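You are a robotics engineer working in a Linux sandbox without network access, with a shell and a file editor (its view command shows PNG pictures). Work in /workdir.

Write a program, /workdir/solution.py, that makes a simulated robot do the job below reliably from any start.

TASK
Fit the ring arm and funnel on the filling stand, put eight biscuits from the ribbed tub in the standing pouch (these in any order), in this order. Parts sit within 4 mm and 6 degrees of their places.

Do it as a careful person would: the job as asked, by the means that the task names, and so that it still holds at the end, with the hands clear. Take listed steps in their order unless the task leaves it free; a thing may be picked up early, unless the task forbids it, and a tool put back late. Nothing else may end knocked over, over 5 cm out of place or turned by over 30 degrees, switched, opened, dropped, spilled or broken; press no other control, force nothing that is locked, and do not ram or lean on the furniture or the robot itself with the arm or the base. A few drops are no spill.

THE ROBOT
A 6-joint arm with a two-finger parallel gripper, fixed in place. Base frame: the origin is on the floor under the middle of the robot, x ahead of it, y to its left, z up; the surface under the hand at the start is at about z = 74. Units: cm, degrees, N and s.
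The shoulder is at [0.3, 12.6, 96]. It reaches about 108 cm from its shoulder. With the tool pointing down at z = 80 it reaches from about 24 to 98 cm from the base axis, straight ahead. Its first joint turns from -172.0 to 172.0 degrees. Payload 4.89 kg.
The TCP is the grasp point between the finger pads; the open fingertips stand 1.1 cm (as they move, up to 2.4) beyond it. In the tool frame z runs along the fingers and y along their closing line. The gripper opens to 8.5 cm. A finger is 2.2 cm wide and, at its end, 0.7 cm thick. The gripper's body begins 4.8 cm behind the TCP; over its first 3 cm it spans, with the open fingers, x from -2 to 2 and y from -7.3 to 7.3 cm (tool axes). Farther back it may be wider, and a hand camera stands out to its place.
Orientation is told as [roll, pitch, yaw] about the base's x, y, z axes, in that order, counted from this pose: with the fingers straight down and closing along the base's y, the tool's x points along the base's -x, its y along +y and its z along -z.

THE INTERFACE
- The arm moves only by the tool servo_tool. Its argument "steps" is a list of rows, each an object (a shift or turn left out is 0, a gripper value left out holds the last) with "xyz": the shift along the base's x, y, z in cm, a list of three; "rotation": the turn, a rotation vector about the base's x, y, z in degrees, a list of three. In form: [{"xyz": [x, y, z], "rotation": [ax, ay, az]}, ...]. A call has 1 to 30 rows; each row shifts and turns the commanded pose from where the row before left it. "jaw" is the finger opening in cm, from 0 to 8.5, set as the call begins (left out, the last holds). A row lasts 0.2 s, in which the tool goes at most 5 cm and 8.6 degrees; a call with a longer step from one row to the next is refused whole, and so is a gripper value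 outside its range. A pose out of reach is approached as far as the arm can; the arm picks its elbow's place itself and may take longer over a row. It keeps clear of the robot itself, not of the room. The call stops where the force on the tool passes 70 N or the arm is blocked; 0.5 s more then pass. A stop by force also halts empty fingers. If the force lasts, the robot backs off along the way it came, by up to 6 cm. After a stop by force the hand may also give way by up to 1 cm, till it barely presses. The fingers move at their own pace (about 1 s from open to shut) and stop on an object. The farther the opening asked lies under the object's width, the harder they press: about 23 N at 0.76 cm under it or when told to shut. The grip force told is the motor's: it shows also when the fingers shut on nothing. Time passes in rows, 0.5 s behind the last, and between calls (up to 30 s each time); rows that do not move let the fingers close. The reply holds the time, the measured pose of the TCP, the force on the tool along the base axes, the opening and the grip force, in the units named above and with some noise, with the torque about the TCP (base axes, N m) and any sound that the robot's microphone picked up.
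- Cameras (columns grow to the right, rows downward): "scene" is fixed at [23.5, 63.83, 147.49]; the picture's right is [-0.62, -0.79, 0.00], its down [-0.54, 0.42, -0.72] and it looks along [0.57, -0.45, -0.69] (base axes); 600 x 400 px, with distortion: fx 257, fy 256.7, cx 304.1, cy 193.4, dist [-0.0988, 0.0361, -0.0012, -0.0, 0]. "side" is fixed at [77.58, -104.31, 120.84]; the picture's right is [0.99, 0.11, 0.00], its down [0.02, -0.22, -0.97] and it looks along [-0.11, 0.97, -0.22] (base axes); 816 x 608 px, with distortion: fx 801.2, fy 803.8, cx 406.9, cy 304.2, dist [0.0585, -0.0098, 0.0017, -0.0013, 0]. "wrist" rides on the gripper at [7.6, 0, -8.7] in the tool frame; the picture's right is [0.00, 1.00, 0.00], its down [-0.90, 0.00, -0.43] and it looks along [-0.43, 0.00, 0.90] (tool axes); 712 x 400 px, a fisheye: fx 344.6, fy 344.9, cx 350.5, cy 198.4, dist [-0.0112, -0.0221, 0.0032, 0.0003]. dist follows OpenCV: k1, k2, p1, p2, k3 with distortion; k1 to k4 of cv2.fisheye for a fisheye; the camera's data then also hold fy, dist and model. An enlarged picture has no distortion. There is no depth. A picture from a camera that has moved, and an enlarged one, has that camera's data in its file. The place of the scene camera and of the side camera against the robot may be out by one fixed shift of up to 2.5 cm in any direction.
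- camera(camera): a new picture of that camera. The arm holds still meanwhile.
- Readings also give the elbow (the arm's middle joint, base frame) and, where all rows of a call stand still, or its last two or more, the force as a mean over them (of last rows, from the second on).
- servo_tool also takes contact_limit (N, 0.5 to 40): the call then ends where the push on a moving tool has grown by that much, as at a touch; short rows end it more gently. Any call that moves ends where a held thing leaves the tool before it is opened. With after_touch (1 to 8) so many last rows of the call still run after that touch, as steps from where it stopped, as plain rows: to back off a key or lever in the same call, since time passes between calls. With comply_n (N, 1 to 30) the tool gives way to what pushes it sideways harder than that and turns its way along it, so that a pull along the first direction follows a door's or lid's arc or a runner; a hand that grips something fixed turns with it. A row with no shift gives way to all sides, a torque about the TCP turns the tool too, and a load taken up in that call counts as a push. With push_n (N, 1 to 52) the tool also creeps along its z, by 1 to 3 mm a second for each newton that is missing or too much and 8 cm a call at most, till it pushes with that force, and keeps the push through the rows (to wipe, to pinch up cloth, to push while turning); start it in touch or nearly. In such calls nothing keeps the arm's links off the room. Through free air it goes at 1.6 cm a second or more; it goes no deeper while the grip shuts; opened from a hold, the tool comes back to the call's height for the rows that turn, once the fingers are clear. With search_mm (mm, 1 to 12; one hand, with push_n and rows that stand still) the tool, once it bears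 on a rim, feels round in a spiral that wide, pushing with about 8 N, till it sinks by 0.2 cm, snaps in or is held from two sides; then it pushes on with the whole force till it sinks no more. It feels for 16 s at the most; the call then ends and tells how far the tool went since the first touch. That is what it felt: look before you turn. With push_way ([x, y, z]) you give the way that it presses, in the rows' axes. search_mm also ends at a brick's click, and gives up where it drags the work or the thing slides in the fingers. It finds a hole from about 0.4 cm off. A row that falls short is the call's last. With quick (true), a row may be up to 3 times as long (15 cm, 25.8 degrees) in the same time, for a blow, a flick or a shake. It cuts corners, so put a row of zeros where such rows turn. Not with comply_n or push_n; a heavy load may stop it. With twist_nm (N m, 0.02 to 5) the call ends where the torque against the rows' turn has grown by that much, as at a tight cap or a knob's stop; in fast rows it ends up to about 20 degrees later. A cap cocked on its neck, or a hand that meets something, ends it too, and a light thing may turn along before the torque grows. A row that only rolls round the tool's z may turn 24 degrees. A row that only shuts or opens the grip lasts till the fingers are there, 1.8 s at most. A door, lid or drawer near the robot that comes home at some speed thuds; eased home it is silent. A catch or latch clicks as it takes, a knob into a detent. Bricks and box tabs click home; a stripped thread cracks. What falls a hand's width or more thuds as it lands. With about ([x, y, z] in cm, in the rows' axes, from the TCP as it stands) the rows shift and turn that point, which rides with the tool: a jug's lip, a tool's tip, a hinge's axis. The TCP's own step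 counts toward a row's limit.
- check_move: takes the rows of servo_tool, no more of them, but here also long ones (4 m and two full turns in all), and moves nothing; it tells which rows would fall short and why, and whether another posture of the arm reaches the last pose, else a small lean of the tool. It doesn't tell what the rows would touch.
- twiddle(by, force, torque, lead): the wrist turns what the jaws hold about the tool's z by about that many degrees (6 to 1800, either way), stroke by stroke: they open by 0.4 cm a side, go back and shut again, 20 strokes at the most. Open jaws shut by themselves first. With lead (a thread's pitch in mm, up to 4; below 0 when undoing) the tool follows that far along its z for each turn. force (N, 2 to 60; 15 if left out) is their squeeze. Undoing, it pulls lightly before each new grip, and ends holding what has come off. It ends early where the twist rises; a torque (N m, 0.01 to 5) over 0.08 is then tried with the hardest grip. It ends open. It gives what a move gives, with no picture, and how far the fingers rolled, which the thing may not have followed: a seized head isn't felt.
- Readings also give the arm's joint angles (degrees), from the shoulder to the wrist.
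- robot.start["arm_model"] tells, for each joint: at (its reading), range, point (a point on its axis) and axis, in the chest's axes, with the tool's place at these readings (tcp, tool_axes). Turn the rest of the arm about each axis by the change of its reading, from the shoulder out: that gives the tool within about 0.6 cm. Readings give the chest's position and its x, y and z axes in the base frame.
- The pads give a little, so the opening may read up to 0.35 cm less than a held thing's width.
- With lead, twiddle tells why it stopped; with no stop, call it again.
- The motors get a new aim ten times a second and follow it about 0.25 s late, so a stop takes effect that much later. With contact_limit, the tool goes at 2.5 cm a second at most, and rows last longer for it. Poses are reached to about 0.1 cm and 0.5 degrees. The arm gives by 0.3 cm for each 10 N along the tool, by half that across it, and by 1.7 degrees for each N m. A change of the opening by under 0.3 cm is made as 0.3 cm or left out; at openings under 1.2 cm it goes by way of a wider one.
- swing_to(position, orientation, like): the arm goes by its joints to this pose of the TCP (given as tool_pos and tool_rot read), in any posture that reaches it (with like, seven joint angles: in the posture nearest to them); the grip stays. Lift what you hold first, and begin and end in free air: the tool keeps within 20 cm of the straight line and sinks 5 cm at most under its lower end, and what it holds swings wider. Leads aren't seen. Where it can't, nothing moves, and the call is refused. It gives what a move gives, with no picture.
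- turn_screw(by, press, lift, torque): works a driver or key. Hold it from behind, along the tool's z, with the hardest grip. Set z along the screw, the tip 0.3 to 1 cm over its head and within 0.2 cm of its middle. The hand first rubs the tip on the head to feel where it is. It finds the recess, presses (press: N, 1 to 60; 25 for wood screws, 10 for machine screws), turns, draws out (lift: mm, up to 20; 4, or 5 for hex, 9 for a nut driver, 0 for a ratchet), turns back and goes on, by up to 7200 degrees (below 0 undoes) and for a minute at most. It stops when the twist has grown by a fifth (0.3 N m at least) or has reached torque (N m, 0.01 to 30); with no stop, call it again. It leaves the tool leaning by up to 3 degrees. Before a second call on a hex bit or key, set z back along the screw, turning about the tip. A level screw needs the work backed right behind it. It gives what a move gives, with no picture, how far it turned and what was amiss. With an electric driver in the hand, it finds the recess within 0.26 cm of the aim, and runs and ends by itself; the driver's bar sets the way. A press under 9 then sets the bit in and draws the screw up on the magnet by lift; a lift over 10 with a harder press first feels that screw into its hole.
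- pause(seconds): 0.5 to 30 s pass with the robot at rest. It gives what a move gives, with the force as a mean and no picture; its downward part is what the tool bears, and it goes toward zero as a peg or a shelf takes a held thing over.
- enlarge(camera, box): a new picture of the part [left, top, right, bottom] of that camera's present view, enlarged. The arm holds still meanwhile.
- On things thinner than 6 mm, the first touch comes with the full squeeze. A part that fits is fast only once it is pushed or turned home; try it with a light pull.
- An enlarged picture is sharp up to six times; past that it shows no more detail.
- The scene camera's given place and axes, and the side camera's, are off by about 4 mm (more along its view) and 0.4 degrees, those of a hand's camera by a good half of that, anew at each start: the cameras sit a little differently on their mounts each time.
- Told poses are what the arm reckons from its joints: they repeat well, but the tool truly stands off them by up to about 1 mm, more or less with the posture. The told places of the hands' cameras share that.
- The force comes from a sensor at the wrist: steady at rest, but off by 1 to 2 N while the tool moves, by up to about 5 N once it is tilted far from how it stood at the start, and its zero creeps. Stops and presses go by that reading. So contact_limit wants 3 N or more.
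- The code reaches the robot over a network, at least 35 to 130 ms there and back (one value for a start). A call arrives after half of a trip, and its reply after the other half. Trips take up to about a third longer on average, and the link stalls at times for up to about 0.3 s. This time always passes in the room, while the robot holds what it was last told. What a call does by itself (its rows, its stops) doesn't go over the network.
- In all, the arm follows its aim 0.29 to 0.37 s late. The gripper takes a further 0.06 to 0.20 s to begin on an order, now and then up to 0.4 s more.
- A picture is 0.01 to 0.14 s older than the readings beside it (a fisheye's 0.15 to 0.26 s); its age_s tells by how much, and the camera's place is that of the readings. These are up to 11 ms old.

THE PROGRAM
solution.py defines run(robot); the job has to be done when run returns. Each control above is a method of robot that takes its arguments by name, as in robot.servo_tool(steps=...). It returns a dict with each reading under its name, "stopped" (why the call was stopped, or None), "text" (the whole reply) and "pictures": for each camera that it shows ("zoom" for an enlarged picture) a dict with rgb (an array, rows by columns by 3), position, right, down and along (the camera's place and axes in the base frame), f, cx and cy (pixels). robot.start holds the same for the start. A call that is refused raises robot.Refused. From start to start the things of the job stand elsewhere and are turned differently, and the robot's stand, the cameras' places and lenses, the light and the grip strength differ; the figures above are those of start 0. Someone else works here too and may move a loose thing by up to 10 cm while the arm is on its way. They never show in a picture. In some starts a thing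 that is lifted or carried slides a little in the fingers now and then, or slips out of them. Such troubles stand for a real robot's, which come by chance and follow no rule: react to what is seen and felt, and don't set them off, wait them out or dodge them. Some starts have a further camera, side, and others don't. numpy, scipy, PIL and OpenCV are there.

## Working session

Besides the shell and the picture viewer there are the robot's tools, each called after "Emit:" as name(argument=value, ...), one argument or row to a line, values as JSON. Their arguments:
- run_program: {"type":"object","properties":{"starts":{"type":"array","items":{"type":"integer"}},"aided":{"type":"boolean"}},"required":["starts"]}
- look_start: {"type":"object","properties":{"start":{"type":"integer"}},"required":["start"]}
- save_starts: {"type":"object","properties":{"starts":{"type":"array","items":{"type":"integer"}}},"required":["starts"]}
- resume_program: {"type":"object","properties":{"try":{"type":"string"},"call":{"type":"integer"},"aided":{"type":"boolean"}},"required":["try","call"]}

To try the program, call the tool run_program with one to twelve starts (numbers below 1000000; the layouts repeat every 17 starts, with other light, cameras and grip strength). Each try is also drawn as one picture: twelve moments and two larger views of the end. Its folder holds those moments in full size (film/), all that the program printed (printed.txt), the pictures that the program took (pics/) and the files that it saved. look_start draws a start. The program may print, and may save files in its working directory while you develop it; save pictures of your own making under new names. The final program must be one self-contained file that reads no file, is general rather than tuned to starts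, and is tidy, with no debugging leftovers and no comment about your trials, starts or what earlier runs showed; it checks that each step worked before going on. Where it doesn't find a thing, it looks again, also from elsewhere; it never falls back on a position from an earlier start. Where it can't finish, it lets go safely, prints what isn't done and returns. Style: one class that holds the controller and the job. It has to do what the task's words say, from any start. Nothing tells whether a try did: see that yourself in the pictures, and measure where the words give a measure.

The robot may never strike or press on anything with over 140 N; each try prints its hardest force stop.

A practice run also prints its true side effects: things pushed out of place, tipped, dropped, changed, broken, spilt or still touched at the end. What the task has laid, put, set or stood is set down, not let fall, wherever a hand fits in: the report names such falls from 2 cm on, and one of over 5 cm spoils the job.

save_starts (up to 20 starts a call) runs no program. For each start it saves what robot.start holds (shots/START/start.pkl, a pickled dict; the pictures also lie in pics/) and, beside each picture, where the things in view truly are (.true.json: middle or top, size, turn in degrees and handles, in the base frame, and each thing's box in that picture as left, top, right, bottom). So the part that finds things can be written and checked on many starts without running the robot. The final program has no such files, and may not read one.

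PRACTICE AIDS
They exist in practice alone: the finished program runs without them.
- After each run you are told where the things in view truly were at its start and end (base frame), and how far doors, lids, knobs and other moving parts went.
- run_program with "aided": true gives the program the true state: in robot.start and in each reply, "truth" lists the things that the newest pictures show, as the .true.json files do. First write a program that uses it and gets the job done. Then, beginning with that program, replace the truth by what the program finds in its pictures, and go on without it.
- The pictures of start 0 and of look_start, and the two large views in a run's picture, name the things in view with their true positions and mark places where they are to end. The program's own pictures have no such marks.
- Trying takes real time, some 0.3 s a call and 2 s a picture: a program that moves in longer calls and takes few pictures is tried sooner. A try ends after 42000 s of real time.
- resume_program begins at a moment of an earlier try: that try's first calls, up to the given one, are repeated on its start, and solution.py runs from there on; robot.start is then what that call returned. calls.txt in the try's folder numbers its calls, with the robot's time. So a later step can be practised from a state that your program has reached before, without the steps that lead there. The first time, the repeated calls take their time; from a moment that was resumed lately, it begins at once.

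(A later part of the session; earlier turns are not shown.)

Emit:
run_program(
  starts=[4],
  aided=true,
)

```text
start 4: the program ran to its end; ended at 12 s after 19 calls; force stops 0; side effects: none; picture: runs/002_start4/film.png
truly, at the start (base frame, cm): ring arm middle [47.7, 16.5, 76.0], turned 146.0 degrees; wide funnel middle [68.0, 34.4, 78.3], turned 128.0 degrees; biscuit middle [88.0, -8.9, 76.3], turned -31.0 degrees; standing pouch middle [67.9, 5.7, 82.0]; biscuit middle [90.2, -5.5, 76.3], turned -31.0 degrees; biscuit middle [82.5, -5.5, 76.4], turned -31.0 degrees; biscuit middle [83.9, -1.6, 76.3], turned -42.0 degrees; biscuit middle [85.2, -11.9, 76.3], turned -42.0 degrees; biscuit middle [80.2, -8.7, 76.3], turned -31.0 degrees; biscuit middle [86.8, 1.3, 76.4], turned -31.0 degrees; biscuit middle [91.7, -1.8, 76.3], turned -42.0 degrees
truly, at the end (base frame, cm): ring arm middle [47.7, 16.5, 76.0], turned 146.0 degrees; wide funnel middle [68.0, 34.4, 78.3], turned 128.0 degrees; biscuit middle [88.0, -8.9, 76.3], turned -31.0 degrees; standing pouch middle [67.9, 5.7, 82.0]; biscuit middle [90.2, -5.5, 76.3], turned -31.0 degrees; biscuit middle [82.5, -5.5, 76.4], turned -31.0 degrees; biscuit middle [83.9, -1.6, 76.3], turned -42.0 degrees; biscuit middle [85.2, -11.9, 76.3], turned -42.0 degrees; biscuit middle [80.2, -8.7, 76.3], turned -31.0 degrees; biscuit middle [86.8, 1.3, 76.4], turned -31.0 degrees; biscuit middle [91.7, -1.8, 76.3], turned -42.0 degrees; ribbed tub middle [86.3, -5.2, 75.1], turned -32.0 degrees; leaflet middle [98.3, 16.4, 87.3], turned -46.0 degrees
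truly, parts that move: light switch rocker turns from -7 (shut) to 7 (open) degrees: 7 at the start, 7 to 7 on the way, 7 at the end
0, 0.0001, 0.0], [-0.0001, 1.0, 0.0], [0.0, 0.0, 1.0]] []
{'position': array([ 62.43,  34.01, 113.72]), 'right': array([1.9e-03, 1.0e+00, 6.0e-04]), 'down': array([ 0.9028, -0.002 ,  0.43  ]), 'along': array([ 4.300e-01, -3.000e-04, -9.028e-01]), 'f': 659.3, 'cx': 357.2, 'cy': 538.0, 'age_s': 0.174, 'rgb': (712, 712, 3)} 1.91 times; it has an f, cx and cy of its own
clock: 7.9
tool_pos: [74.98, 9.92, 111.93]
tool_rot: [0.2, 0.0, 0.0]
contact_force: [-0.4, -0.6, 0.3]
wrist_torque: [0.1, -0.02, 0.03]
grip_width: 8.52
finger_force: 0.0
joint angles: [-2.9, 26.9, 0.0, 59.8, 86.7, 89.8, -3.0]
elbow: [25.2, -0.32, 133.9]
joints allow a turn about the tool's z of: [170.0, -170.0]
chest position: [0.01, -0.02, 96.0]
chest axes: [[1.0, -0.0001, 0.0], [0.0001, 1.0, 0.0001], [0.0, -0.0001, 1.0]] []
{'position': array([ 67.41,   9.96, 120.63]), 'right': array([0.0017, 1.    , 0.002 ]), 'down': array([ 0.9027, -0.0023,  0.4303]), 'along': array([ 0.4303,  0.0011, -0.9027]), 'f': 659.3, 'cx': 357.2, 'cy': 538.0, 'age_s': 0.192, 'rgb': (712, 712, 3)} 1.91 times; it has an f, cx and cy of its own
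clock: 10.1
tool_pos: [82.0, -7.99, 112.0]
tool_rot: [0.0, -0.1, 45.0]
contact_force: [0.3, -0.3, -0.4]
wrist_torque: [0.05, 0.04, 0.02]
grip_width: 8.52
finger_force: 0.0
joint angles: [-16.1, 38.8, 0.0, 40.7, 79.6, 89.9, -61.1]
elbow: [31.81, -6.7, 129.1]
joints allow a turn about the tool's z of: [230.0, -110.0]
chest position: [0.01, -0.01, 96.0]
chest axes: [[1.0, -0.0001, 0.0], [0.0001, 1.0, 0.0], [0.0, 0.0, 1.0]] []
clock: 11.6
tool_pos: [85.96, -5.01, 97.06]
tool_rot: [-0.1, 0.0, 44.9]
contact_force: [0.2, -0.1, -0.1]
wrist_torque: [0.04, 0.02, 0.03]
grip_width: 8.52
finger_force: 0.0
joint angles: [-13.2, 45.1, 0.0, 51.9, 97.0, 90.0, -58.1]
elbow: [35.39, -6.19, 126.0]
joints allow a turn about the tool's z of: [230.0, -110.0]
chest position: [0.01, -0.01, 96.0]
chest axes: [[1.0, 0.0001, 0.0], [-0.0001, 1.0, 0.0], [0.0, 0.0, 1.0]] []
{'position': array([ 80.61, -10.27, 105.71]), 'right': array([-0.7042,  0.71  , -0.0008]), 'down': array([0.6401, 0.6354, 0.432 ]), 'along': array([ 0.3072,  0.3036, -0.9019]), 'f': 706.4, 'cx': 357.1, 'cy': 416.5, 'age_s': 0.191, 'rgb': (712, 712, 3)} 2.05 times; it has an f, cx and cy of its own
would fall short: row 1, 2, 3, 4 (row 1: joint 3 at its end (1 is at the shoulder); short by 6.2 cm and 0.0 degrees; no clear posture reaches the last pose from here; it does with the tool turned by [13.0, -27.0, 0.0] degrees about the base axes)
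```

```bash
cd /workdir; ls runs runs/002_start4 runs/002_start4/pics; head -c 2500 runs/002_start4/printed.txt; cat runs/002_start4/calls.txt | cut -c1-200
```

```text
runs:
002_start4

runs/002_start4:
calls.txt
film
film.png
pics
printed.txt
solution.py

runs/002_start4/pics:
000_scene.json
000_scene.png
000_side.json
000_side.png
000_wrist.json
000_wrist.png
001_zoom.json
001_zoom.png
002_zoom.json
002_zoom.png
003_zoom.json
003_zoom.png
004_zoom.json
004_zoom.png
005_zoom.json
005_zoom.png
007_wrist.json
007_wrist.png
008_zoom.json
008_zoom.png
011_wrist.json
011_wrist.png
012_zoom.json
012_zoom.png
014_wrist.json
014_wrist.png
015_zoom.json
015_zoom.png
019_wrist.json
019_wrist.png
020_zoom.json
020_zoom.png
{'position': array([111.46, -61.53, 125.93]), 'right': array([0.8364, 0.5481, 0.    ]), 'down': array([ 0.2102, -0.3208, -0.9235]), 'along': array([-0.5062,  0.7724, -0.3836]), 'f': 1052.4, 'cx': 195.1, 'cy': 159.1, 'age_s': 0.118, 'rgb': (606, 816, 3)} 1.53 times; it has an f, cx and cy of its own
{'position': array([111.46, -61.53, 125.93]), 'right': array([0.8364, 0.5481, 0.    ]), 'down': array([ 0.2102, -0.3208, -0.9235]), 'along': array([-0.5062,  0.7724, -0.3836]), 'f': 1817.1, 'cx': 241.2, 'cy': 195.8, 'age_s': 0.095, 'rgb': (606, 816, 3)} 2.65 times; it has an f, cx and cy of its own
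{'position': array([111.46, -61.53, 125.93]), 'right': array([0.8364, 0.5481, 0.    ]), 'down': array([ 0.2102, -0.3208, -0.9235]), 'along': array([-0.5062,  0.7724, -0.3836]), 'f': 5210.0, 'cx': -184.8, 'cy': 523.9, 'age_s': 0.105, 'rgb': (606, 816, 3)} 7.60 times; it has an f, cx and cy of its own
{'position': array([111.46, -61.53, 125.93]), 'right': array([0.8364, 0.5481, 0.    ]), 'down': array([ 0.2102, -0.3208, -0.9235]), 'along': array([-0.5062,  0.7724, -0.3836]), 'f': 2561.6, 'cx': 25.6, 'cy': -491.8, 'age_s': 0.105, 'rgb': (606, 816, 3)} 3.73 times; it has an f, cx and cy of its own
{'position': array([111.46, -61.53, 125.93]), 'right': array([0.8364, 0.5481, 0.    ]), 'down': array([ 0.2102, -0.3208, -0.9235]), 'along': array([-0.5062,  0.7724, -0.3836]), 'f': 4010.8, 'cx': 856.1, 'cy': 36.3, 'age_s': 0.095, 'rgb': (606, 816, 3)} 5.85 times; it has an f, cx and cy of its own
clock: 3.3
tool_pos: [52.01, 16.0, 95.95]
tool_rot: [0.0, 0.0, 0.0]
contact_force: [-0.1, -0.5, -0.2]
wrist_torque: [0.08, -0.02, 0.02]
grip_width: 8.52
finger_force: 0.1
joint angles: [3.2, 2.9, 0.0, 114.9, 117.8, 90.0, 3.2]
elbow: [8.09, 0.8, 138.39]
joints allow a turn about the tool's z of: [170.0, -170.0]
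chest position: [0.01, -0.01, 96.0]
chest axes: [[1.0, 0.0001, 0.0], [-0.0001, 1.0, 0.0], [0.0, 0.0, 1.0]] []
{'position': array([ 44.45,  16.02, 104.64]), 'right': array([0.0016, 1.    , 0.0012]), 'down': array([ 0.9027, -0.0019,  0.4302]), 'along': array([ 4.302e-01,  4.000e-04, -9.027e-01]), 'f': 706.4, 'cx': 357.1, 'cy': 416.5, 'age_s': 0.196, 'rgb': (712, 712, 3)} 2.05 times; it has an f, cx and cy of its own
clock: 5.6
tool_pos: [70.02, 34.01, 105.01]
tool_rot: [-0.1, 0.1, 0.0]
contact_force: [0.4, -0.3, 0.1]
wrist_torque: [0.09, 0.06, 0.03]
grip_width: 8.52
finger_force: 0.1
joint angles: [17.3, 31.5, 0.0, 62.9, 94.3, 90.1, 17.3]
elbow: [27.01, 7.29, 132.19]
joints allow a1 0.1 s enlarge
2 0.2 s enlarge
3 0.3 s enlarge
4 0.4 s enlarge
5 0.5 s enlarge
6 3.3 s servo_tool
7 3.4 s camera
8 3.5 s enlarge
9 5.6 s servo_tool
10 5.7 s camera
11 5.8 s enlarge
12 7.9 s servo_tool
13 8.1 s camera
14 8.2 s enlarge
15 10.1 s servo_tool
16 11.6 s servo_tool
17 11.7 s camera
18 11.8 s enlarge
19 11.9 s check_move
```

```bash
cd /workdir; cat > mos.py <<'EOF'
import sys,cv2,numpy as np
def mosaic(ims,cols,w=None,labels=None):
    w=w or max(i.shape[1] for i in ims)
    ims=[cv2.resize(i,(w,int(round(i.shape[0]*w/i.shape[1]))),interpolation=cv2.INTER_AREA if w<i.shape[1] else cv2.INTER_CUBIC) for i in ims]
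    if labels:
        for i,l in zip(ims,labels): cv2.putText(i,l,(4,16),0,0.55,(0,0,0),3); cv2.putText(i,l,(4,16),0,0.55,(0,255,255),1)
    rows=[]
    for r in range(0,len(ims),cols):
        row=ims[r:r+cols]; h=max(i.shape[0] for i in row)
        row=[np.pad(i,((0,h-i.shape[0]),(0,0),(0,0))) for i in row]
        row+= [np.zeros_like(row[0])]*(cols-len(row))
        rows.append(np.hstack(row))
    return np.vstack(rows)
if __name__=='__main__':
    out,cols,w=sys.argv[1],int(sys.argv[2]),int(sys.argv[3])
    fs=sys.argv[4:]
    cv2.imwrite(out,mosaic([cv2.imread(f) for f in fs],cols,w,[f.replace('runs/','').replace('/pics','').replace('.png','') for f in fs]),[1,92])
EOF
P=runs/002_start4/pics; python3 mos.py v/a.jpg 2 816 $P/001_zoom.png $P/002_zoom.png $P/004_zoom.png $P/005_zoom.png;  python3 mos.py v/b.jpg 3 600 $P/003_zoom.png $P/008_zoom.png $P/012_zoom.png $P/015_zoom.png $P/020_zoom.png $P/014_wrist.png
```

```text
(no output)
```

View /workdir/v/a.jpg

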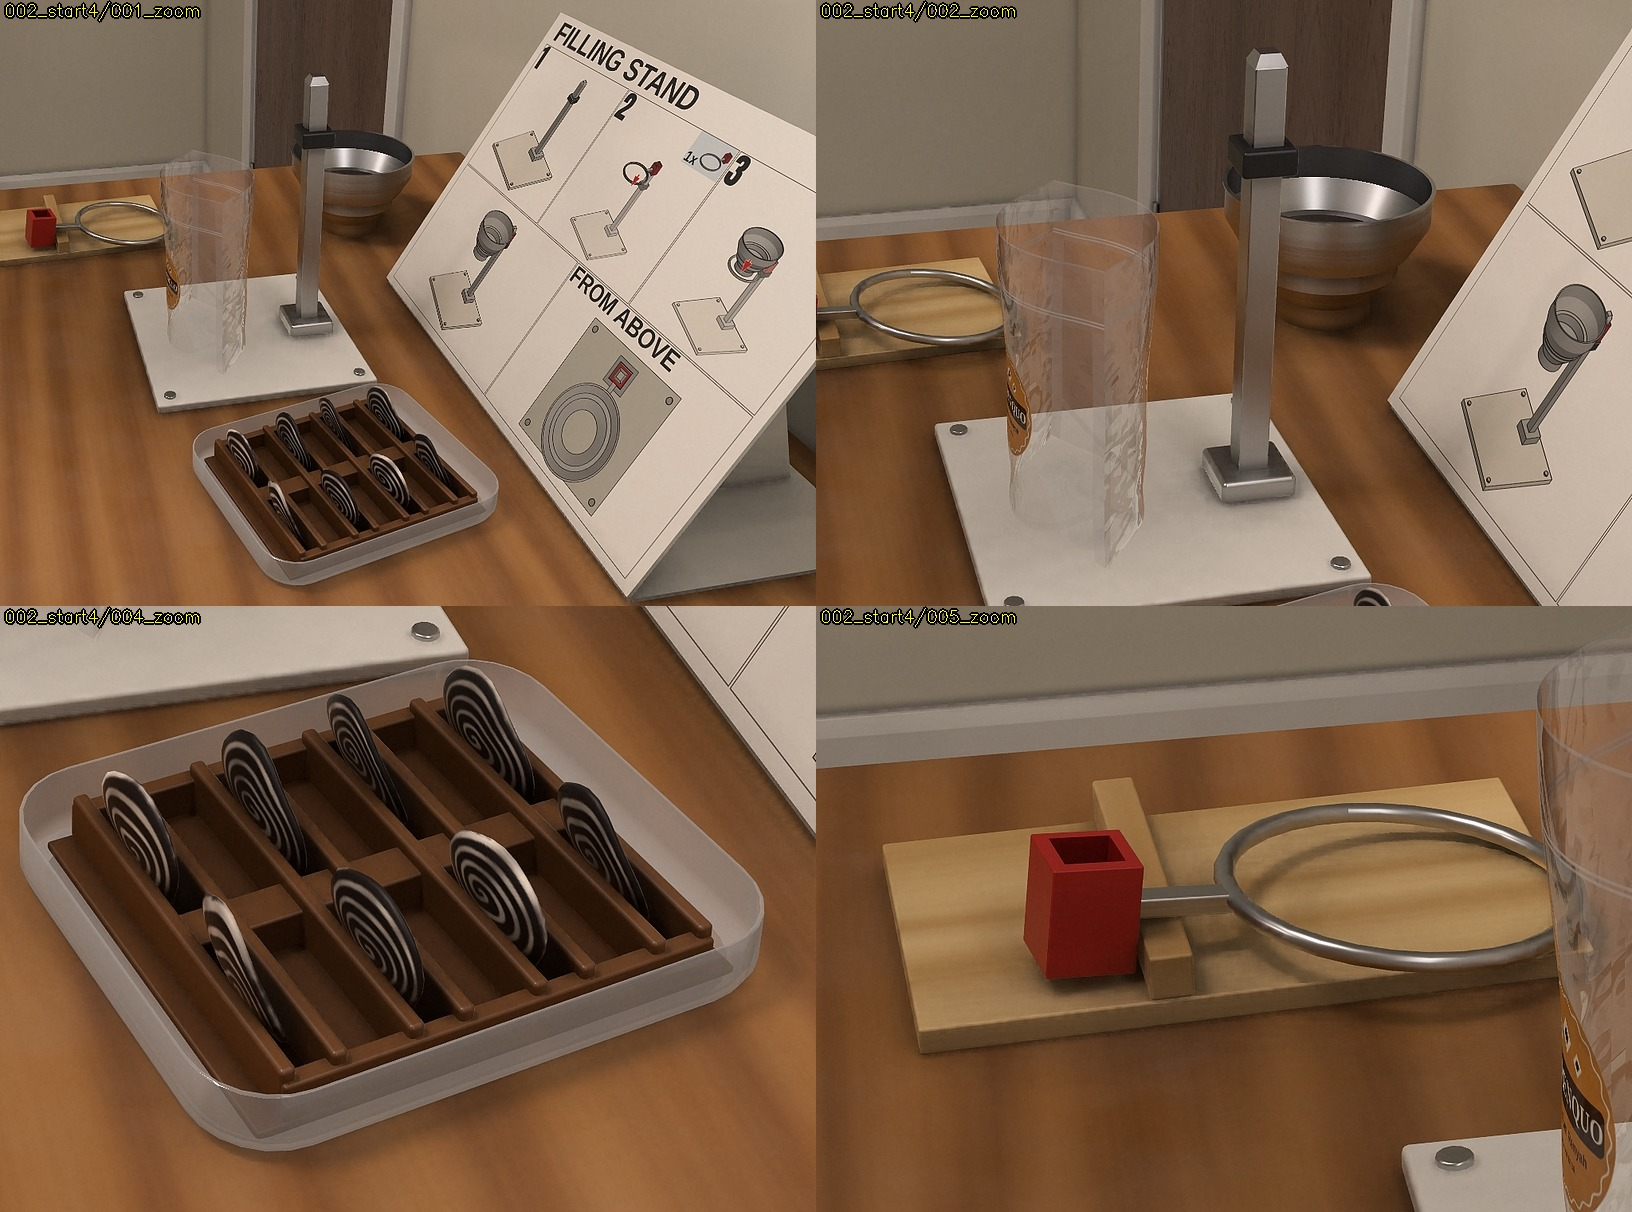

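View /workdir/v/b.jpg

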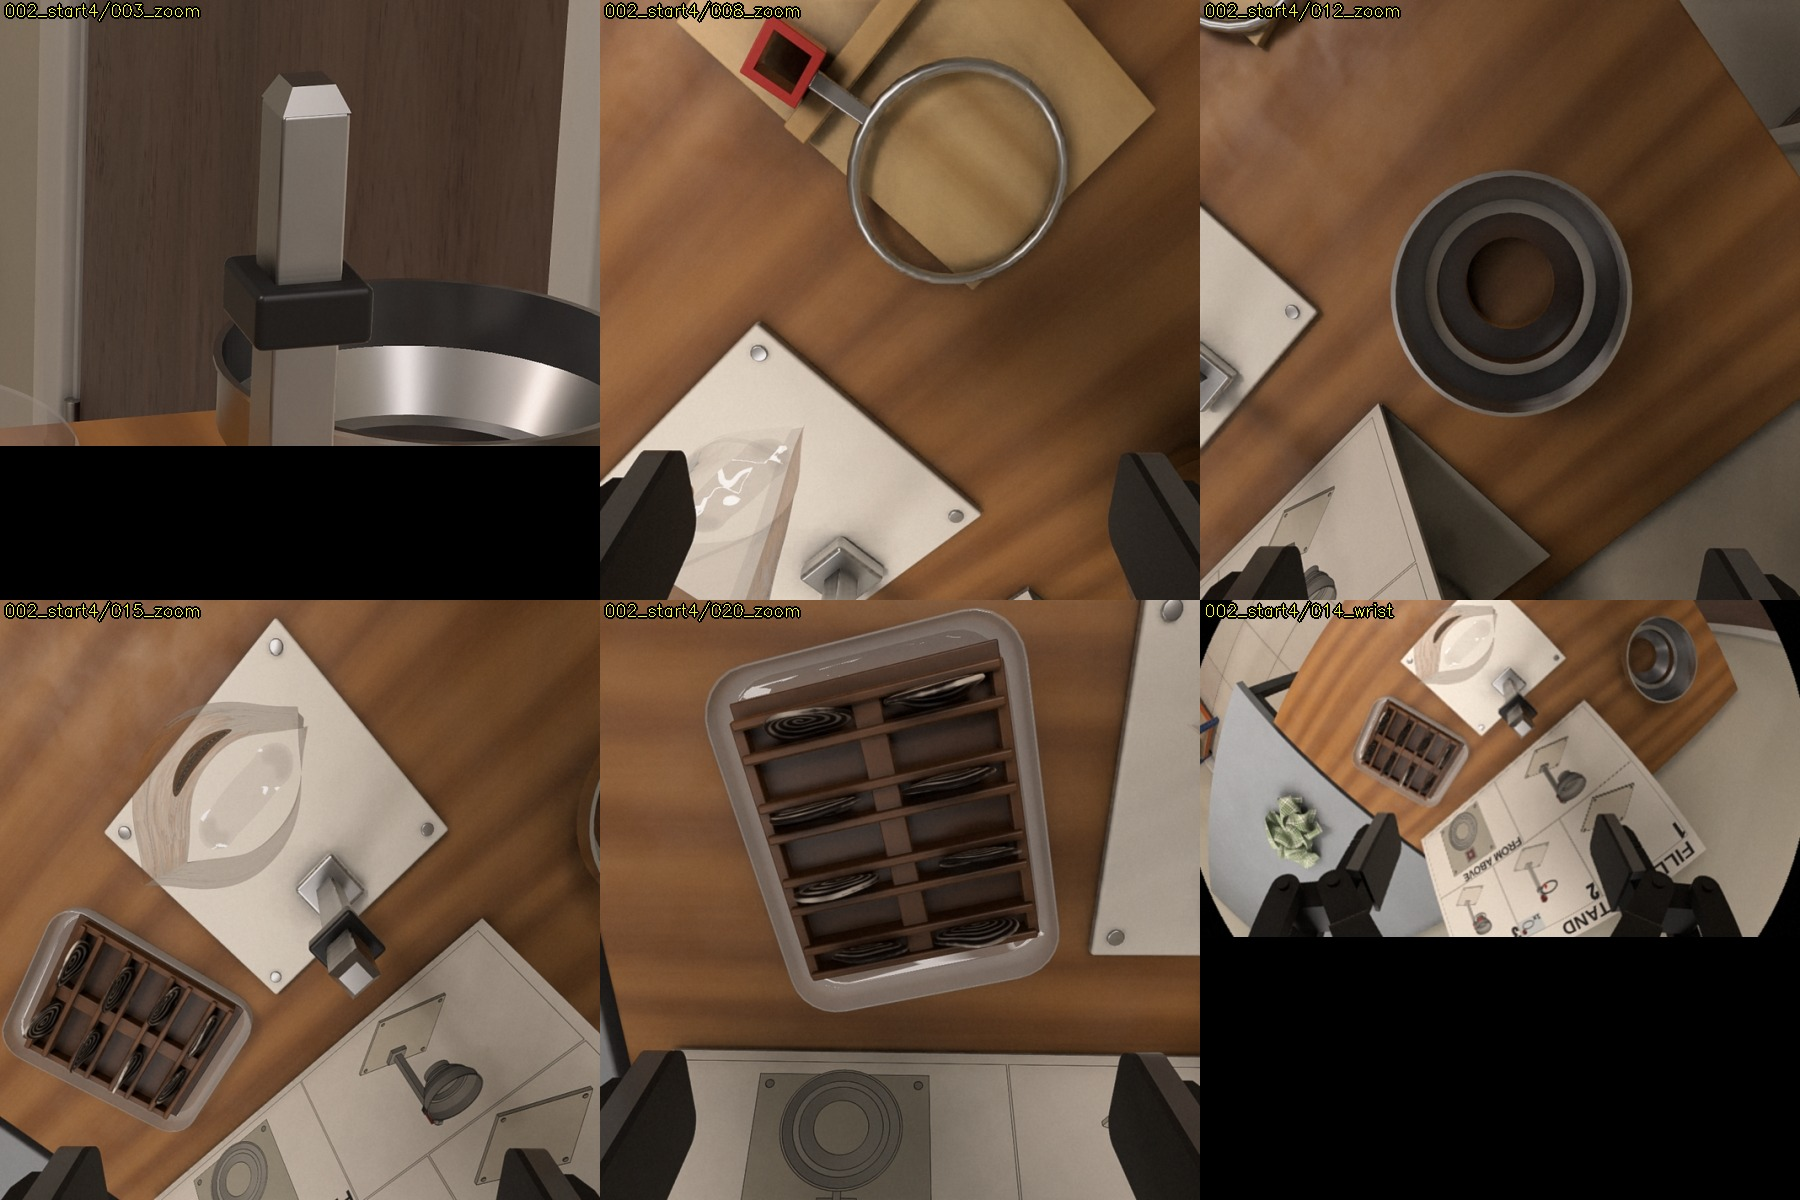

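```bash
cd /workdir; cat > explib.py <<'EOF'
import numpy as np, pickle, cv2
from scipy.spatial.transform import Rotation as Rot
HOME=np.diag([-1.,1.,-1.])
class X:
    def __init__(s,robot): s.robot=robot; s.r=robot.start; s.w=robot.start['pictures'].get('wrist'); s.truth=robot.start.get('truth')
    def pose(s): return np.array(s.r['tool_pos']),Rot.from_euler('xyz',s.r['tool_rot'],degrees=True)
    def show(s,t=''):
        r=s.r; print(t,r['clock'],r['tool_pos'],r['tool_rot'],'F',r['contact_force'],r['wrist_torque'],'w',r['grip_width'],r['finger_force'],r['stopped'],[ (k,r[k]) for k in r if 'sound' in k or 'heard' in k])
    def go(s,p,rpy=None,v=4,w=8,**kw):
        p0,R0=s.pose()
        R1=R0 if rpy is None else (rpy if isinstance(rpy,Rot) else Rot.from_euler('xyz',rpy,degrees=True))
        d=np.array(p)-p0; a=(R1*R0.inv()).as_rotvec(degrees=True)
        n=int(max(np.linalg.norm(d)/v,np.linalg.norm(a)/w))+1
        rows=[{'xyz':list(d/n),'rotation':list(a/n)}]*n
        while rows:
            s.r=s.robot.servo_tool(steps=rows[:30],**kw); rows=rows[30:]
            if s.r['stopped']: break
        s.show('go')
    def jaw(s,j,n=1):
        s.r=s.robot.servo_tool(steps=[{'xyz':[0,0,0]}]*n,jaw=j); s.show('jaw')
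    def zoom(s,cam,P,rad):
        P=np.array(P,float)
        if cam=='wrist':
            p,R=s.pose(); M=R.as_matrix()@HOME
            c=p+M@[7.6,0,-8.7]; A=np.array([M@[0,1,0],M@[-.9027,0,-.4302],M@[-.4302,0,.9027]])
            q=A@(P-c); th=np.arctan2(np.hypot(q[0],q[1]),q[2]); u=q[:2]/np.hypot(q[0],q[1])*th*344.6+[350.5,198.4]; h=rad/np.linalg.norm(q)*344.6; W,H=712,400
        else:
            k=s.cams[cam]; q=np.array([k['right'],k['down'],k['along']])@(P-k['position']); u=q[:2]/q[2]*k['f']+[k['cx'],k['cy']]; h=rad/q[2]*k['f']; H,W=k['rgb'].shape[:2]
        box=[int(max(0,u[0]-h)),int(max(0,u[1]-h)),int(min(W,u[0]+h)),int(min(H,u[1]+h))]
        try:
            r=s.robot.enlarge(camera=cam,box=box)
        except s.robot.Refused as e:
            print('refused',box,e); return
        s.truth=r.get('truth')
        return r['pictures']['zoom']
    def view(s,P,yaw,dist,tilt=0,rad=None):
        # camera at dist from P, line of sight tilted by tilt from the vertical
        R=Rot.from_euler('z',yaw,degrees=True); t=np.radians(tilt)
        c=np.array(P)+R.apply([-np.sin(t)*dist,0,np.cos(t)*dist])
        s.go(c+R.apply([7.6,0,-8.7]),(0,0,yaw))
        if rad: return s.zoom('wrist',P,rad)
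EOF
cat explib.py > solution.py; cat >> solution.py <<'EOF'
def run(robot):
    x=X(robot); x.cams=robot.start['pictures']
    C=[70,7.8,74.8]; T=[74.4,12.2,98]
    for yaw in (-135,-45,45,135):
        x.view(C,yaw,42,8,14)
        x.view(T,yaw,18,30,4)
        if yaw in(45,135): x.zoom('side',x.pose()[0]+[0,0,5],12)
    x.go([55,15,110],(0,0,135))
    for yaw in (135,45,-45,-135):
        x.view([47.7,16.5,76],yaw,28,12,10)
        x.zoom('wrist',[44.1,11.1,76.5],3)
    x.go([55,15,110],(0,0,-45))
    x.go([70,-12,110],(0,0,-32))
    x.view([86.3,-5.2,76],-32,30,15,11)
    x.go([68,-20,100],(0,0,45),jaw=2.2); x.zoom('side',x.pose()[0]+[0,0,6],12); robot.camera(camera='wrist')
    x.go([68,-20,100],(0,0,-45)); x.zoom('side',x.pose()[0]+[0,0,6],12)
    x.jaw(0); x.zoom('side',x.pose()[0]+[0,0,6],12); robot.camera(camera='wrist')
    x.jaw(8.5); x.zoom('side',x.pose()[0]+[0,0,6],12)
EOF
```

```text
(no output)
```

Emit:
run_program(
  starts=[4],
  aided=true,
)

```text
start 4: the program ran to its end; ended at 51 s after 45 calls; force stops 0; side effects: none; picture: runs/003_start4/film.png
truly, at the start (base frame, cm): ring arm middle [47.7, 16.5, 76.0], turned 146.0 degrees; wide funnel middle [68.0, 34.4, 78.3], turned 128.0 degrees; biscuit middle [88.0, -8.9, 76.3], turned -31.0 degrees; standing pouch middle [67.9, 5.7, 82.0]; biscuit middle [90.2, -5.5, 76.3], turned -31.0 degrees; biscuit middle [82.5, -5.5, 76.4], turned -31.0 degrees; biscuit middle [83.9, -1.6, 76.3], turned -42.0 degrees; biscuit middle [85.2, -11.9, 76.3], turned -42.0 degrees; biscuit middle [80.2, -8.7, 76.3], turned -31.0 degrees; biscuit middle [86.8, 1.3, 76.4], turned -31.0 degrees; biscuit middle [91.7, -1.8, 76.3], turned -42.0 degrees
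truly, at the end (base frame, cm): ring arm middle [47.7, 16.5, 76.0], turned 146.0 degrees; wide funnel middle [68.0, 34.4, 78.3], turned 128.0 degrees; biscuit middle [88.0, -8.9, 76.3], turned -31.0 degrees; standing pouch middle [67.9, 5.7, 82.0]; biscuit middle [90.2, -5.5, 76.3], turned -31.0 degrees; biscuit middle [82.5, -5.5, 76.4], turned -31.0 degrees; biscuit middle [83.9, -1.6, 76.3], turned -42.0 degrees; biscuit middle [85.2, -11.9, 76.3], turned -42.0 degrees; biscuit middle [80.2, -8.7, 76.3], turned -31.0 degrees; biscuit middle [86.8, 1.3, 76.4], turned -31.0 degrees; biscuit middle [91.7, -1.8, 76.3], turned -42.0 degrees; ribbed tub middle [86.3, -5.2, 75.1], turned -32.0 degrees
go 4.1 [68.77, 6.51, 107.58] [-0.1, 0.2, -134.9] F [-0.1, -0.4, -0.4] [0.08, -0.03, 0.01] w 8.52 0.1 None []
go 5.5 [75.38, 13.23, 104.94] [-0.1, -0.4, -135.3] F [-0.1, 0.0, 0.3] [0.01, -0.02, 0.02] w 8.52 0.0 None []
go 8.7 [71.21, 6.46, 107.67] [0.4, 0.1, -44.9] F [0.8, 0.2, -0.2] [0.0, 0.15, 0.0] w 8.52 0.0 None []
go 9.9 [73.47, 13.2, 104.93] [-0.5, -0.1, -45.0] F [0.4, -0.3, -0.1] [0.06, 0.03, 0.02] w 8.52 0.1 None []
go 13.2 [71.2, 8.95, 107.7] [0.2, 0.1, 45.2] F [0.2, -0.1, -0.1] [0.03, 0.05, 0.02] w 8.52 0.0 None []
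go 14.3 [73.43, 11.31, 104.86] [0.2, 0.3, 45.1] F [0.3, -0.1, -0.3] [0.03, 0.06, 0.0] w 8.52 0.1 None []
go 17.7 [68.7, 8.94, 107.72] [-0.2, 0.0, 134.8] F [0.5, -0.2, -0.2] [0.06, 0.09, 0.0] w 8.52 0.0 None []
go 18.9 [75.45, 11.26, 104.91] [0.4, -0.3, 135.1] F [0.7, -0.3, 0.4] [0.06, 0.09, 0.02] w 8.52 0.0 None []
go 21.1 [54.91, 14.98, 109.99] [-0.1, 0.1, 135.1] F [0.4, -0.3, -0.6] [0.07, 0.07, 0.01] w 8.52 0.0 None []
go 22.9 [46.49, 17.72, 94.68] [0.0, 0.0, 134.8] F [1.0, -0.7, 0.4] [0.13, 0.14, 0.02] w 8.52 0.0 None []
go 26.2 [49.04, 17.77, 94.66] [0.0, 0.0, 45.0] F [-0.1, -0.4, -0.2] [0.06, 0.0, 0.02] w 8.52 0.1 None []
go 29.6 [48.92, 15.24, 94.73] [0.1, 0.0, -44.9] F [0.4, 0.1, -0.4] [0.02, 0.08, 0.01] w 8.52 0.0 None []
go 32.9 [46.38, 15.22, 94.68] [-0.2, 0.0, -135.2] F [0.2, -0.2, 0.1] [0.04, 0.03, 0.02] w 8.52 0.1 None []
go 36.2 [55.02, 14.95, 110.02] [-0.1, -0.1, -45.1] F [0.2, -0.2, -0.4] [0.04, 0.03, -0.02] w 8.52 0.1 None []
go 38.5 [69.95, -12.05, 110.05] [0.3, 0.2, -31.9] F [-0.1, -0.1, -0.5] [0.01, -0.01, 0.01] w 8.52 0.2 None []
go 40.6 [86.23, -5.01, 96.23] [-0.3, -0.1, -31.9] F [0.1, -1.0, -0.2] [0.15, 0.05, -0.01] w 8.52 0.1 None []
go 43.6 [67.94, -19.96, 100.04] [0.1, 0.0, 44.9] F [0.6, -0.3, 0.4] [0.05, 0.1, 0.0] w 2.24 0.1 None []
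go 46.9 [68.16, -20.0, 100.07] [0.1, 0.0, -44.9] F [0.4, -0.4, 0.0] [0.06, 0.09, 0.0] w 2.24 0.1 None []
jaw 48.3 [68.05, -19.99, 100.07] [0.1, 0.0, -44.8] F [0.4, 0.1, -0.4] [0.0, 0.09, 0.02] w 0.0 25.8 None []
jaw 50.6 [68.05, -19.99, 100.07] [0.1, 0.0, -44.8] F [0.3, -0.2, -0.4] [0.04, 0.06, 0.02] w 8.52 0.1 None []
```

```bash
cd /workdir; P=runs/003_start4/pics; ls $P/*.png | xargs -n1 basename | tr '\n' ' '; F=($(ls $P/*zoom.png)); python3 mos.py v/a.jpg 5 380 ${F[@]:0:19}; python3 mos.py v/b.jpg 3 600 ${F[@]:19:4} $(ls $P/0[3-9]*wrist.png)
```

```text
000_scene.png 000_side.png 000_wrist.png 002_zoom.png 005_zoom.png 007_zoom.png 009_zoom.png 012_zoom.png 014_zoom.png 015_zoom.png 017_zoom.png 020_zoom.png 021_zoom.png 024_zoom.png 025_zoom.png 028_zoom.png 029_zoom.png 031_zoom.png 032_zoom.png 035_zoom.png 036_zoom.png 041_zoom.png 044_zoom.png 045_wrist.png 047_zoom.png 049_zoom.png 050_wrist.png 053_zoom.png 
```

View /workdir/v/a.jpg

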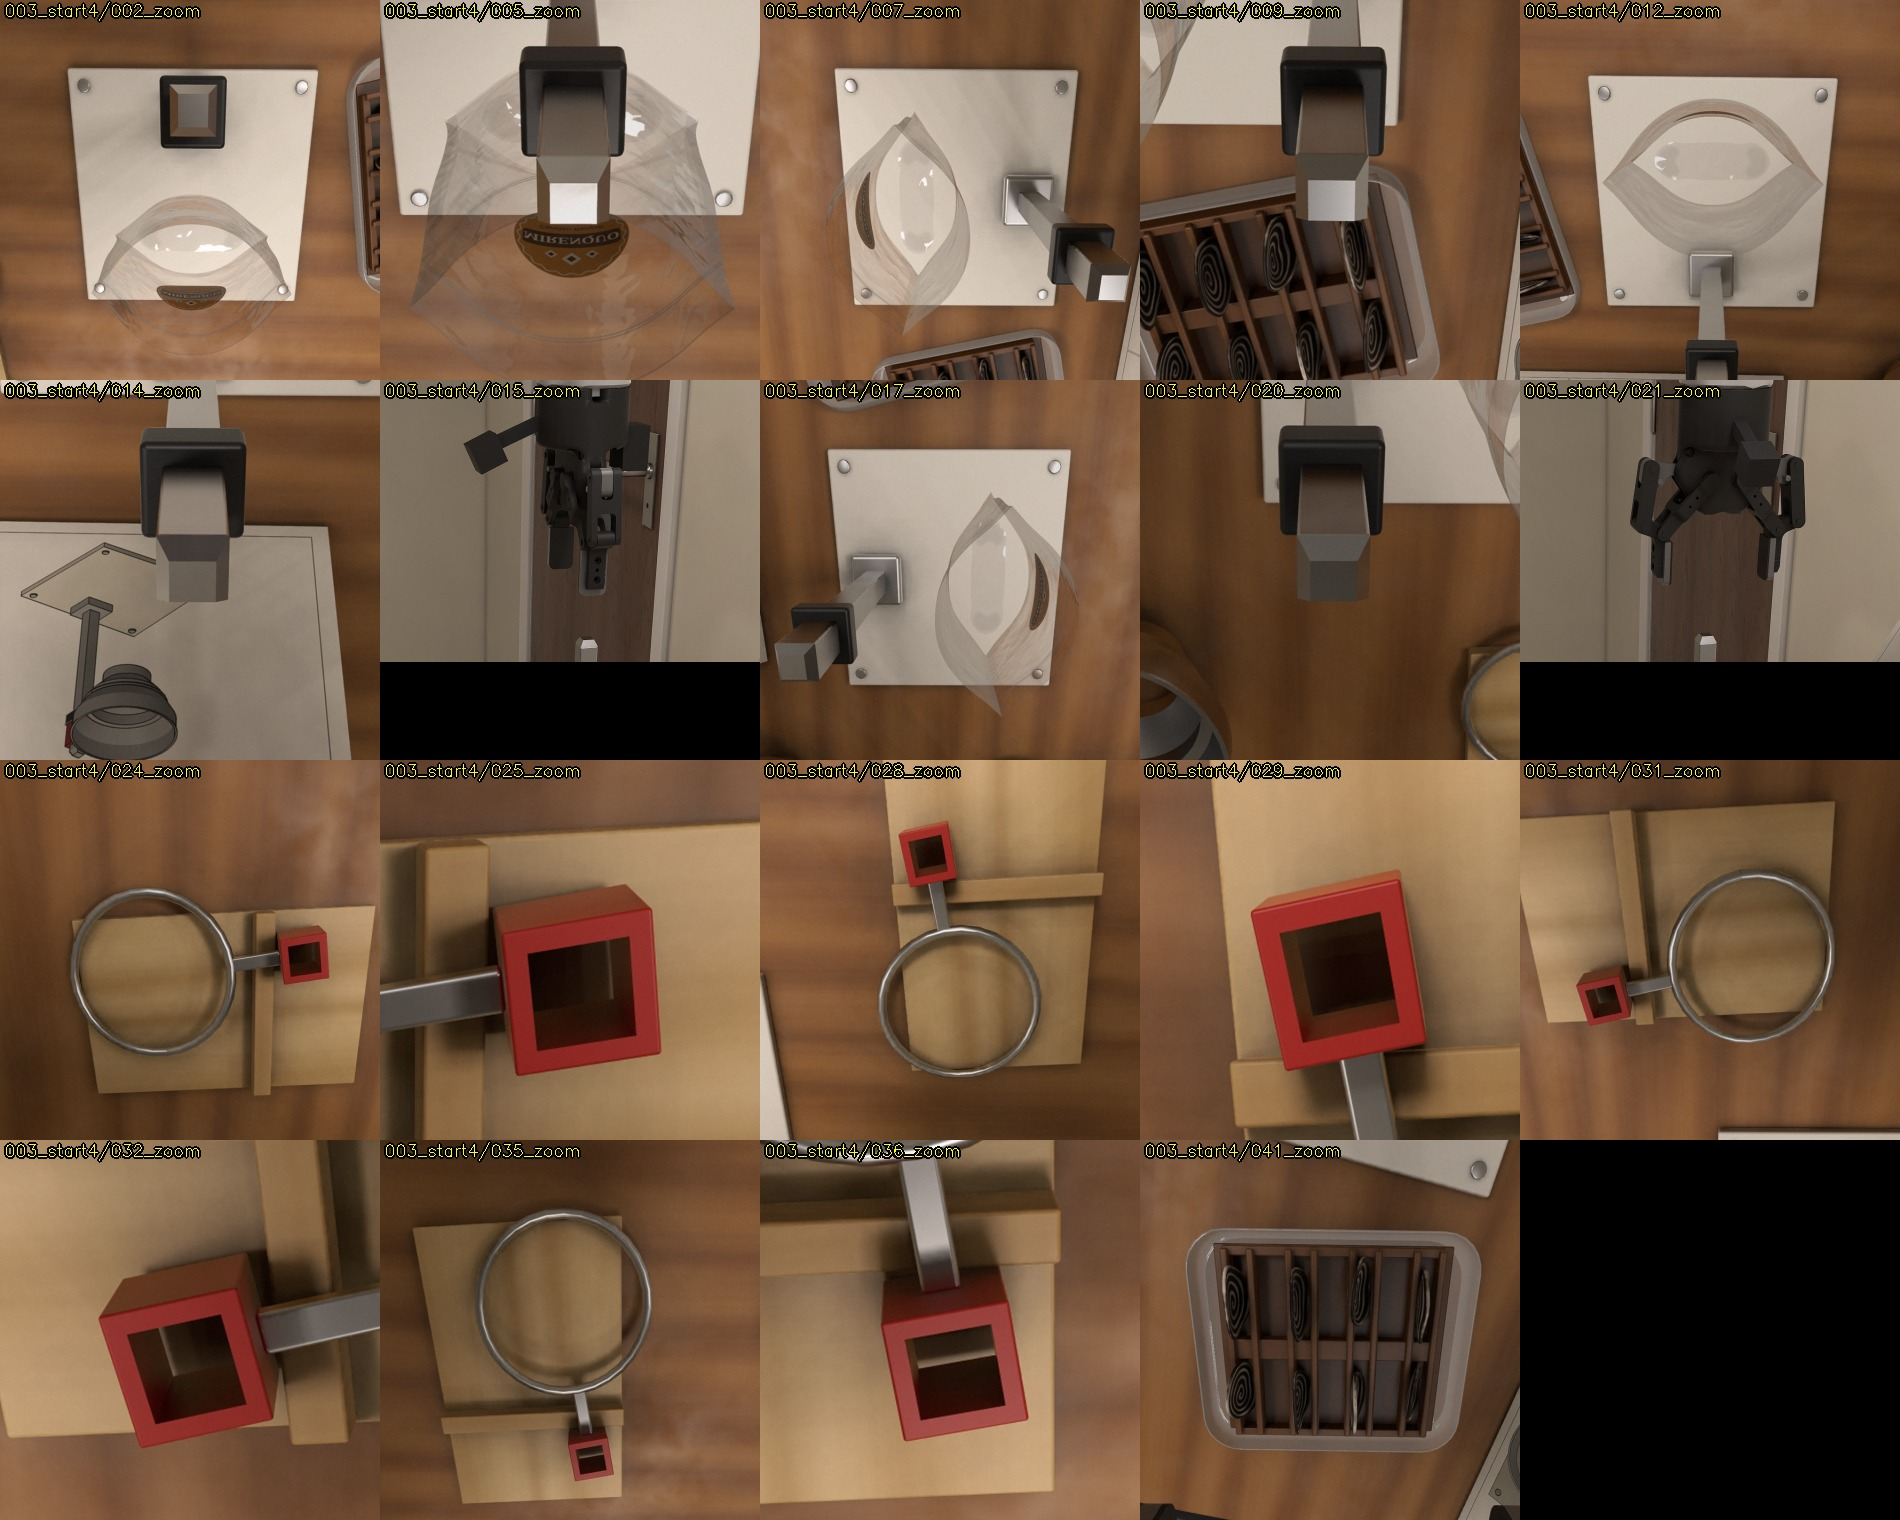

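View /workdir/v/b.jpg

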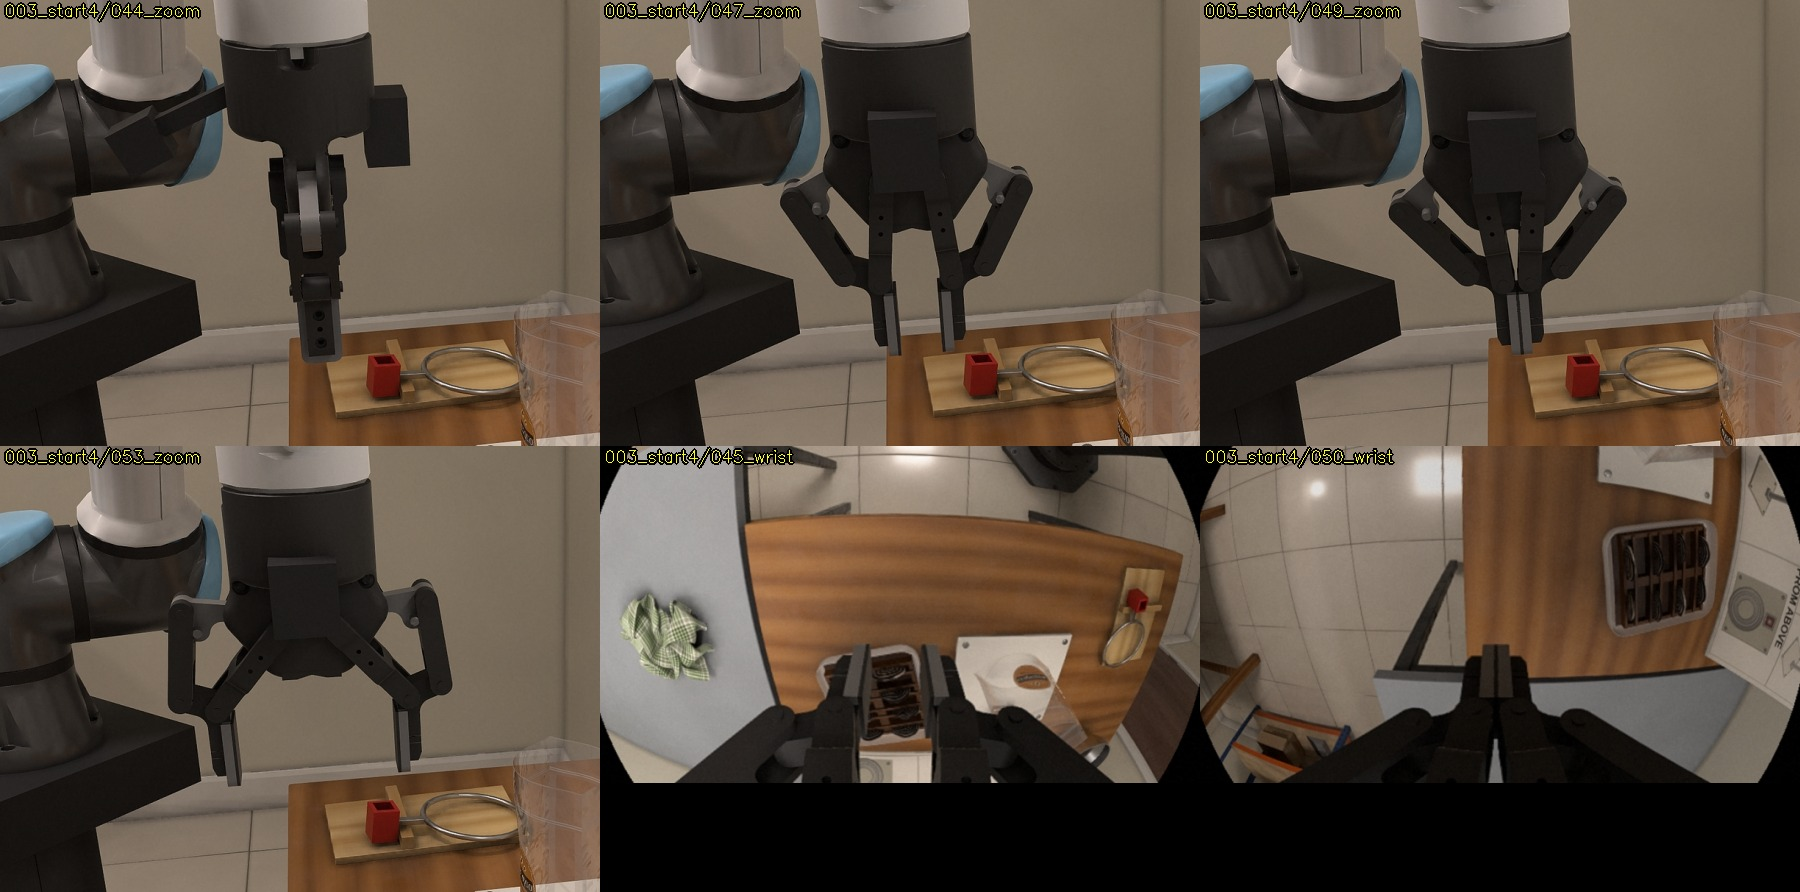

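```bash
cd /workdir; cat > lib.py <<'EOF'
import json,cv2,numpy as np
from scipy.spatial.transform import Rotation as Rot
from scipy.optimize import least_squares
from scipy import ndimage as ndi
from mos import mosaic
np.set_printoptions(precision=3,suppress=True,linewidth=160)
def load(f):
    f=f.replace('.png','').replace('.json','')
    d=json.load(open(f+'.json')); d={k:(np.array(v,float) if isinstance(v,list) else v) for k,v in d.items()}
    d['rgb']=cv2.imread(f+'.png')[:,:,::-1].copy(); d['name']=f; return d
def axes(p): return np.array([p['right'],p['down'],p['along']])
def proj(p,P,cal=np.zeros(6)):
    q=(np.asarray(P,float)-p['position'])@axes(p).T
    q=(q-cal[:3])@Rot.from_rotvec(cal[3:],degrees=True).as_matrix()
    return q[...,:2]/q[...,2:]*p['f']+[p['cx'],p['cy']]
def tri(obs,cal=np.zeros(6),x0=(70,0,80)):
    r=least_squares(lambda P:np.concatenate([proj(p,P,cal)-u for p,u in obs]),x0); return r.x,np.abs(r.fun).max()
EOF
cat > m1.py <<'EOF'
from lib import *
D='runs/003_start4/pics/%03d_zoom'
k=712/380
pics={n:load(D%n) for n in (2,5,7,9,12,14,17,20,24,25,28,29,31,32,35,36,41)}
def o(n,x,y): return pics[n],np.array([x%380,y%380])*k
S=Rot.from_euler('z',-45,degrees=True)
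for nm,obs in [('c1',[o(2,68,68),o(7,1077,70),o(12,1814,306),o(17,828,449)]),('c2',[o(2,318,70),o(7,1055,306),o(12,1608,305),o(17,849,684)]),('c3',[o(2,88,299),o(7,835,69),o(12,1837,79),o(17,1070,450)]),('c4',[o(2,295,301),o(7,855,304),o(12,1589,75),o(17,1049,685)]),
 ('tip',[o(5,573,203),o(9,1331-380,200) if 0 else o(9,1331,200),o(14,193,580),o(20,1333,579),o(2,193,111)])]:
    try:
        P,e=tri(obs); print(nm,P,e,S.apply(P-[67.9,5.7,74]))
    except Exception as e: print(e)
EOF
python3 m1.py
```

```text
c1 [ 84.219  50.69  -74.714] 235.9750462163869 [  43.352   20.273 -148.714]
c2 [75.783  9.819 93.832] 200.83472927059398 [ 8.487 -2.661 19.832]
c3 [ 30.165  -3.508 -68.553] 235.24409638217762 [ -33.194   20.171 -142.553]
c4 [68.019  2.195 93.816] 201.80322965224343 [-2.395 -2.563 19.816]
tip [74.349 12.214 98.566] 10.539618701949138 [ 9.166  0.046 24.566]
```

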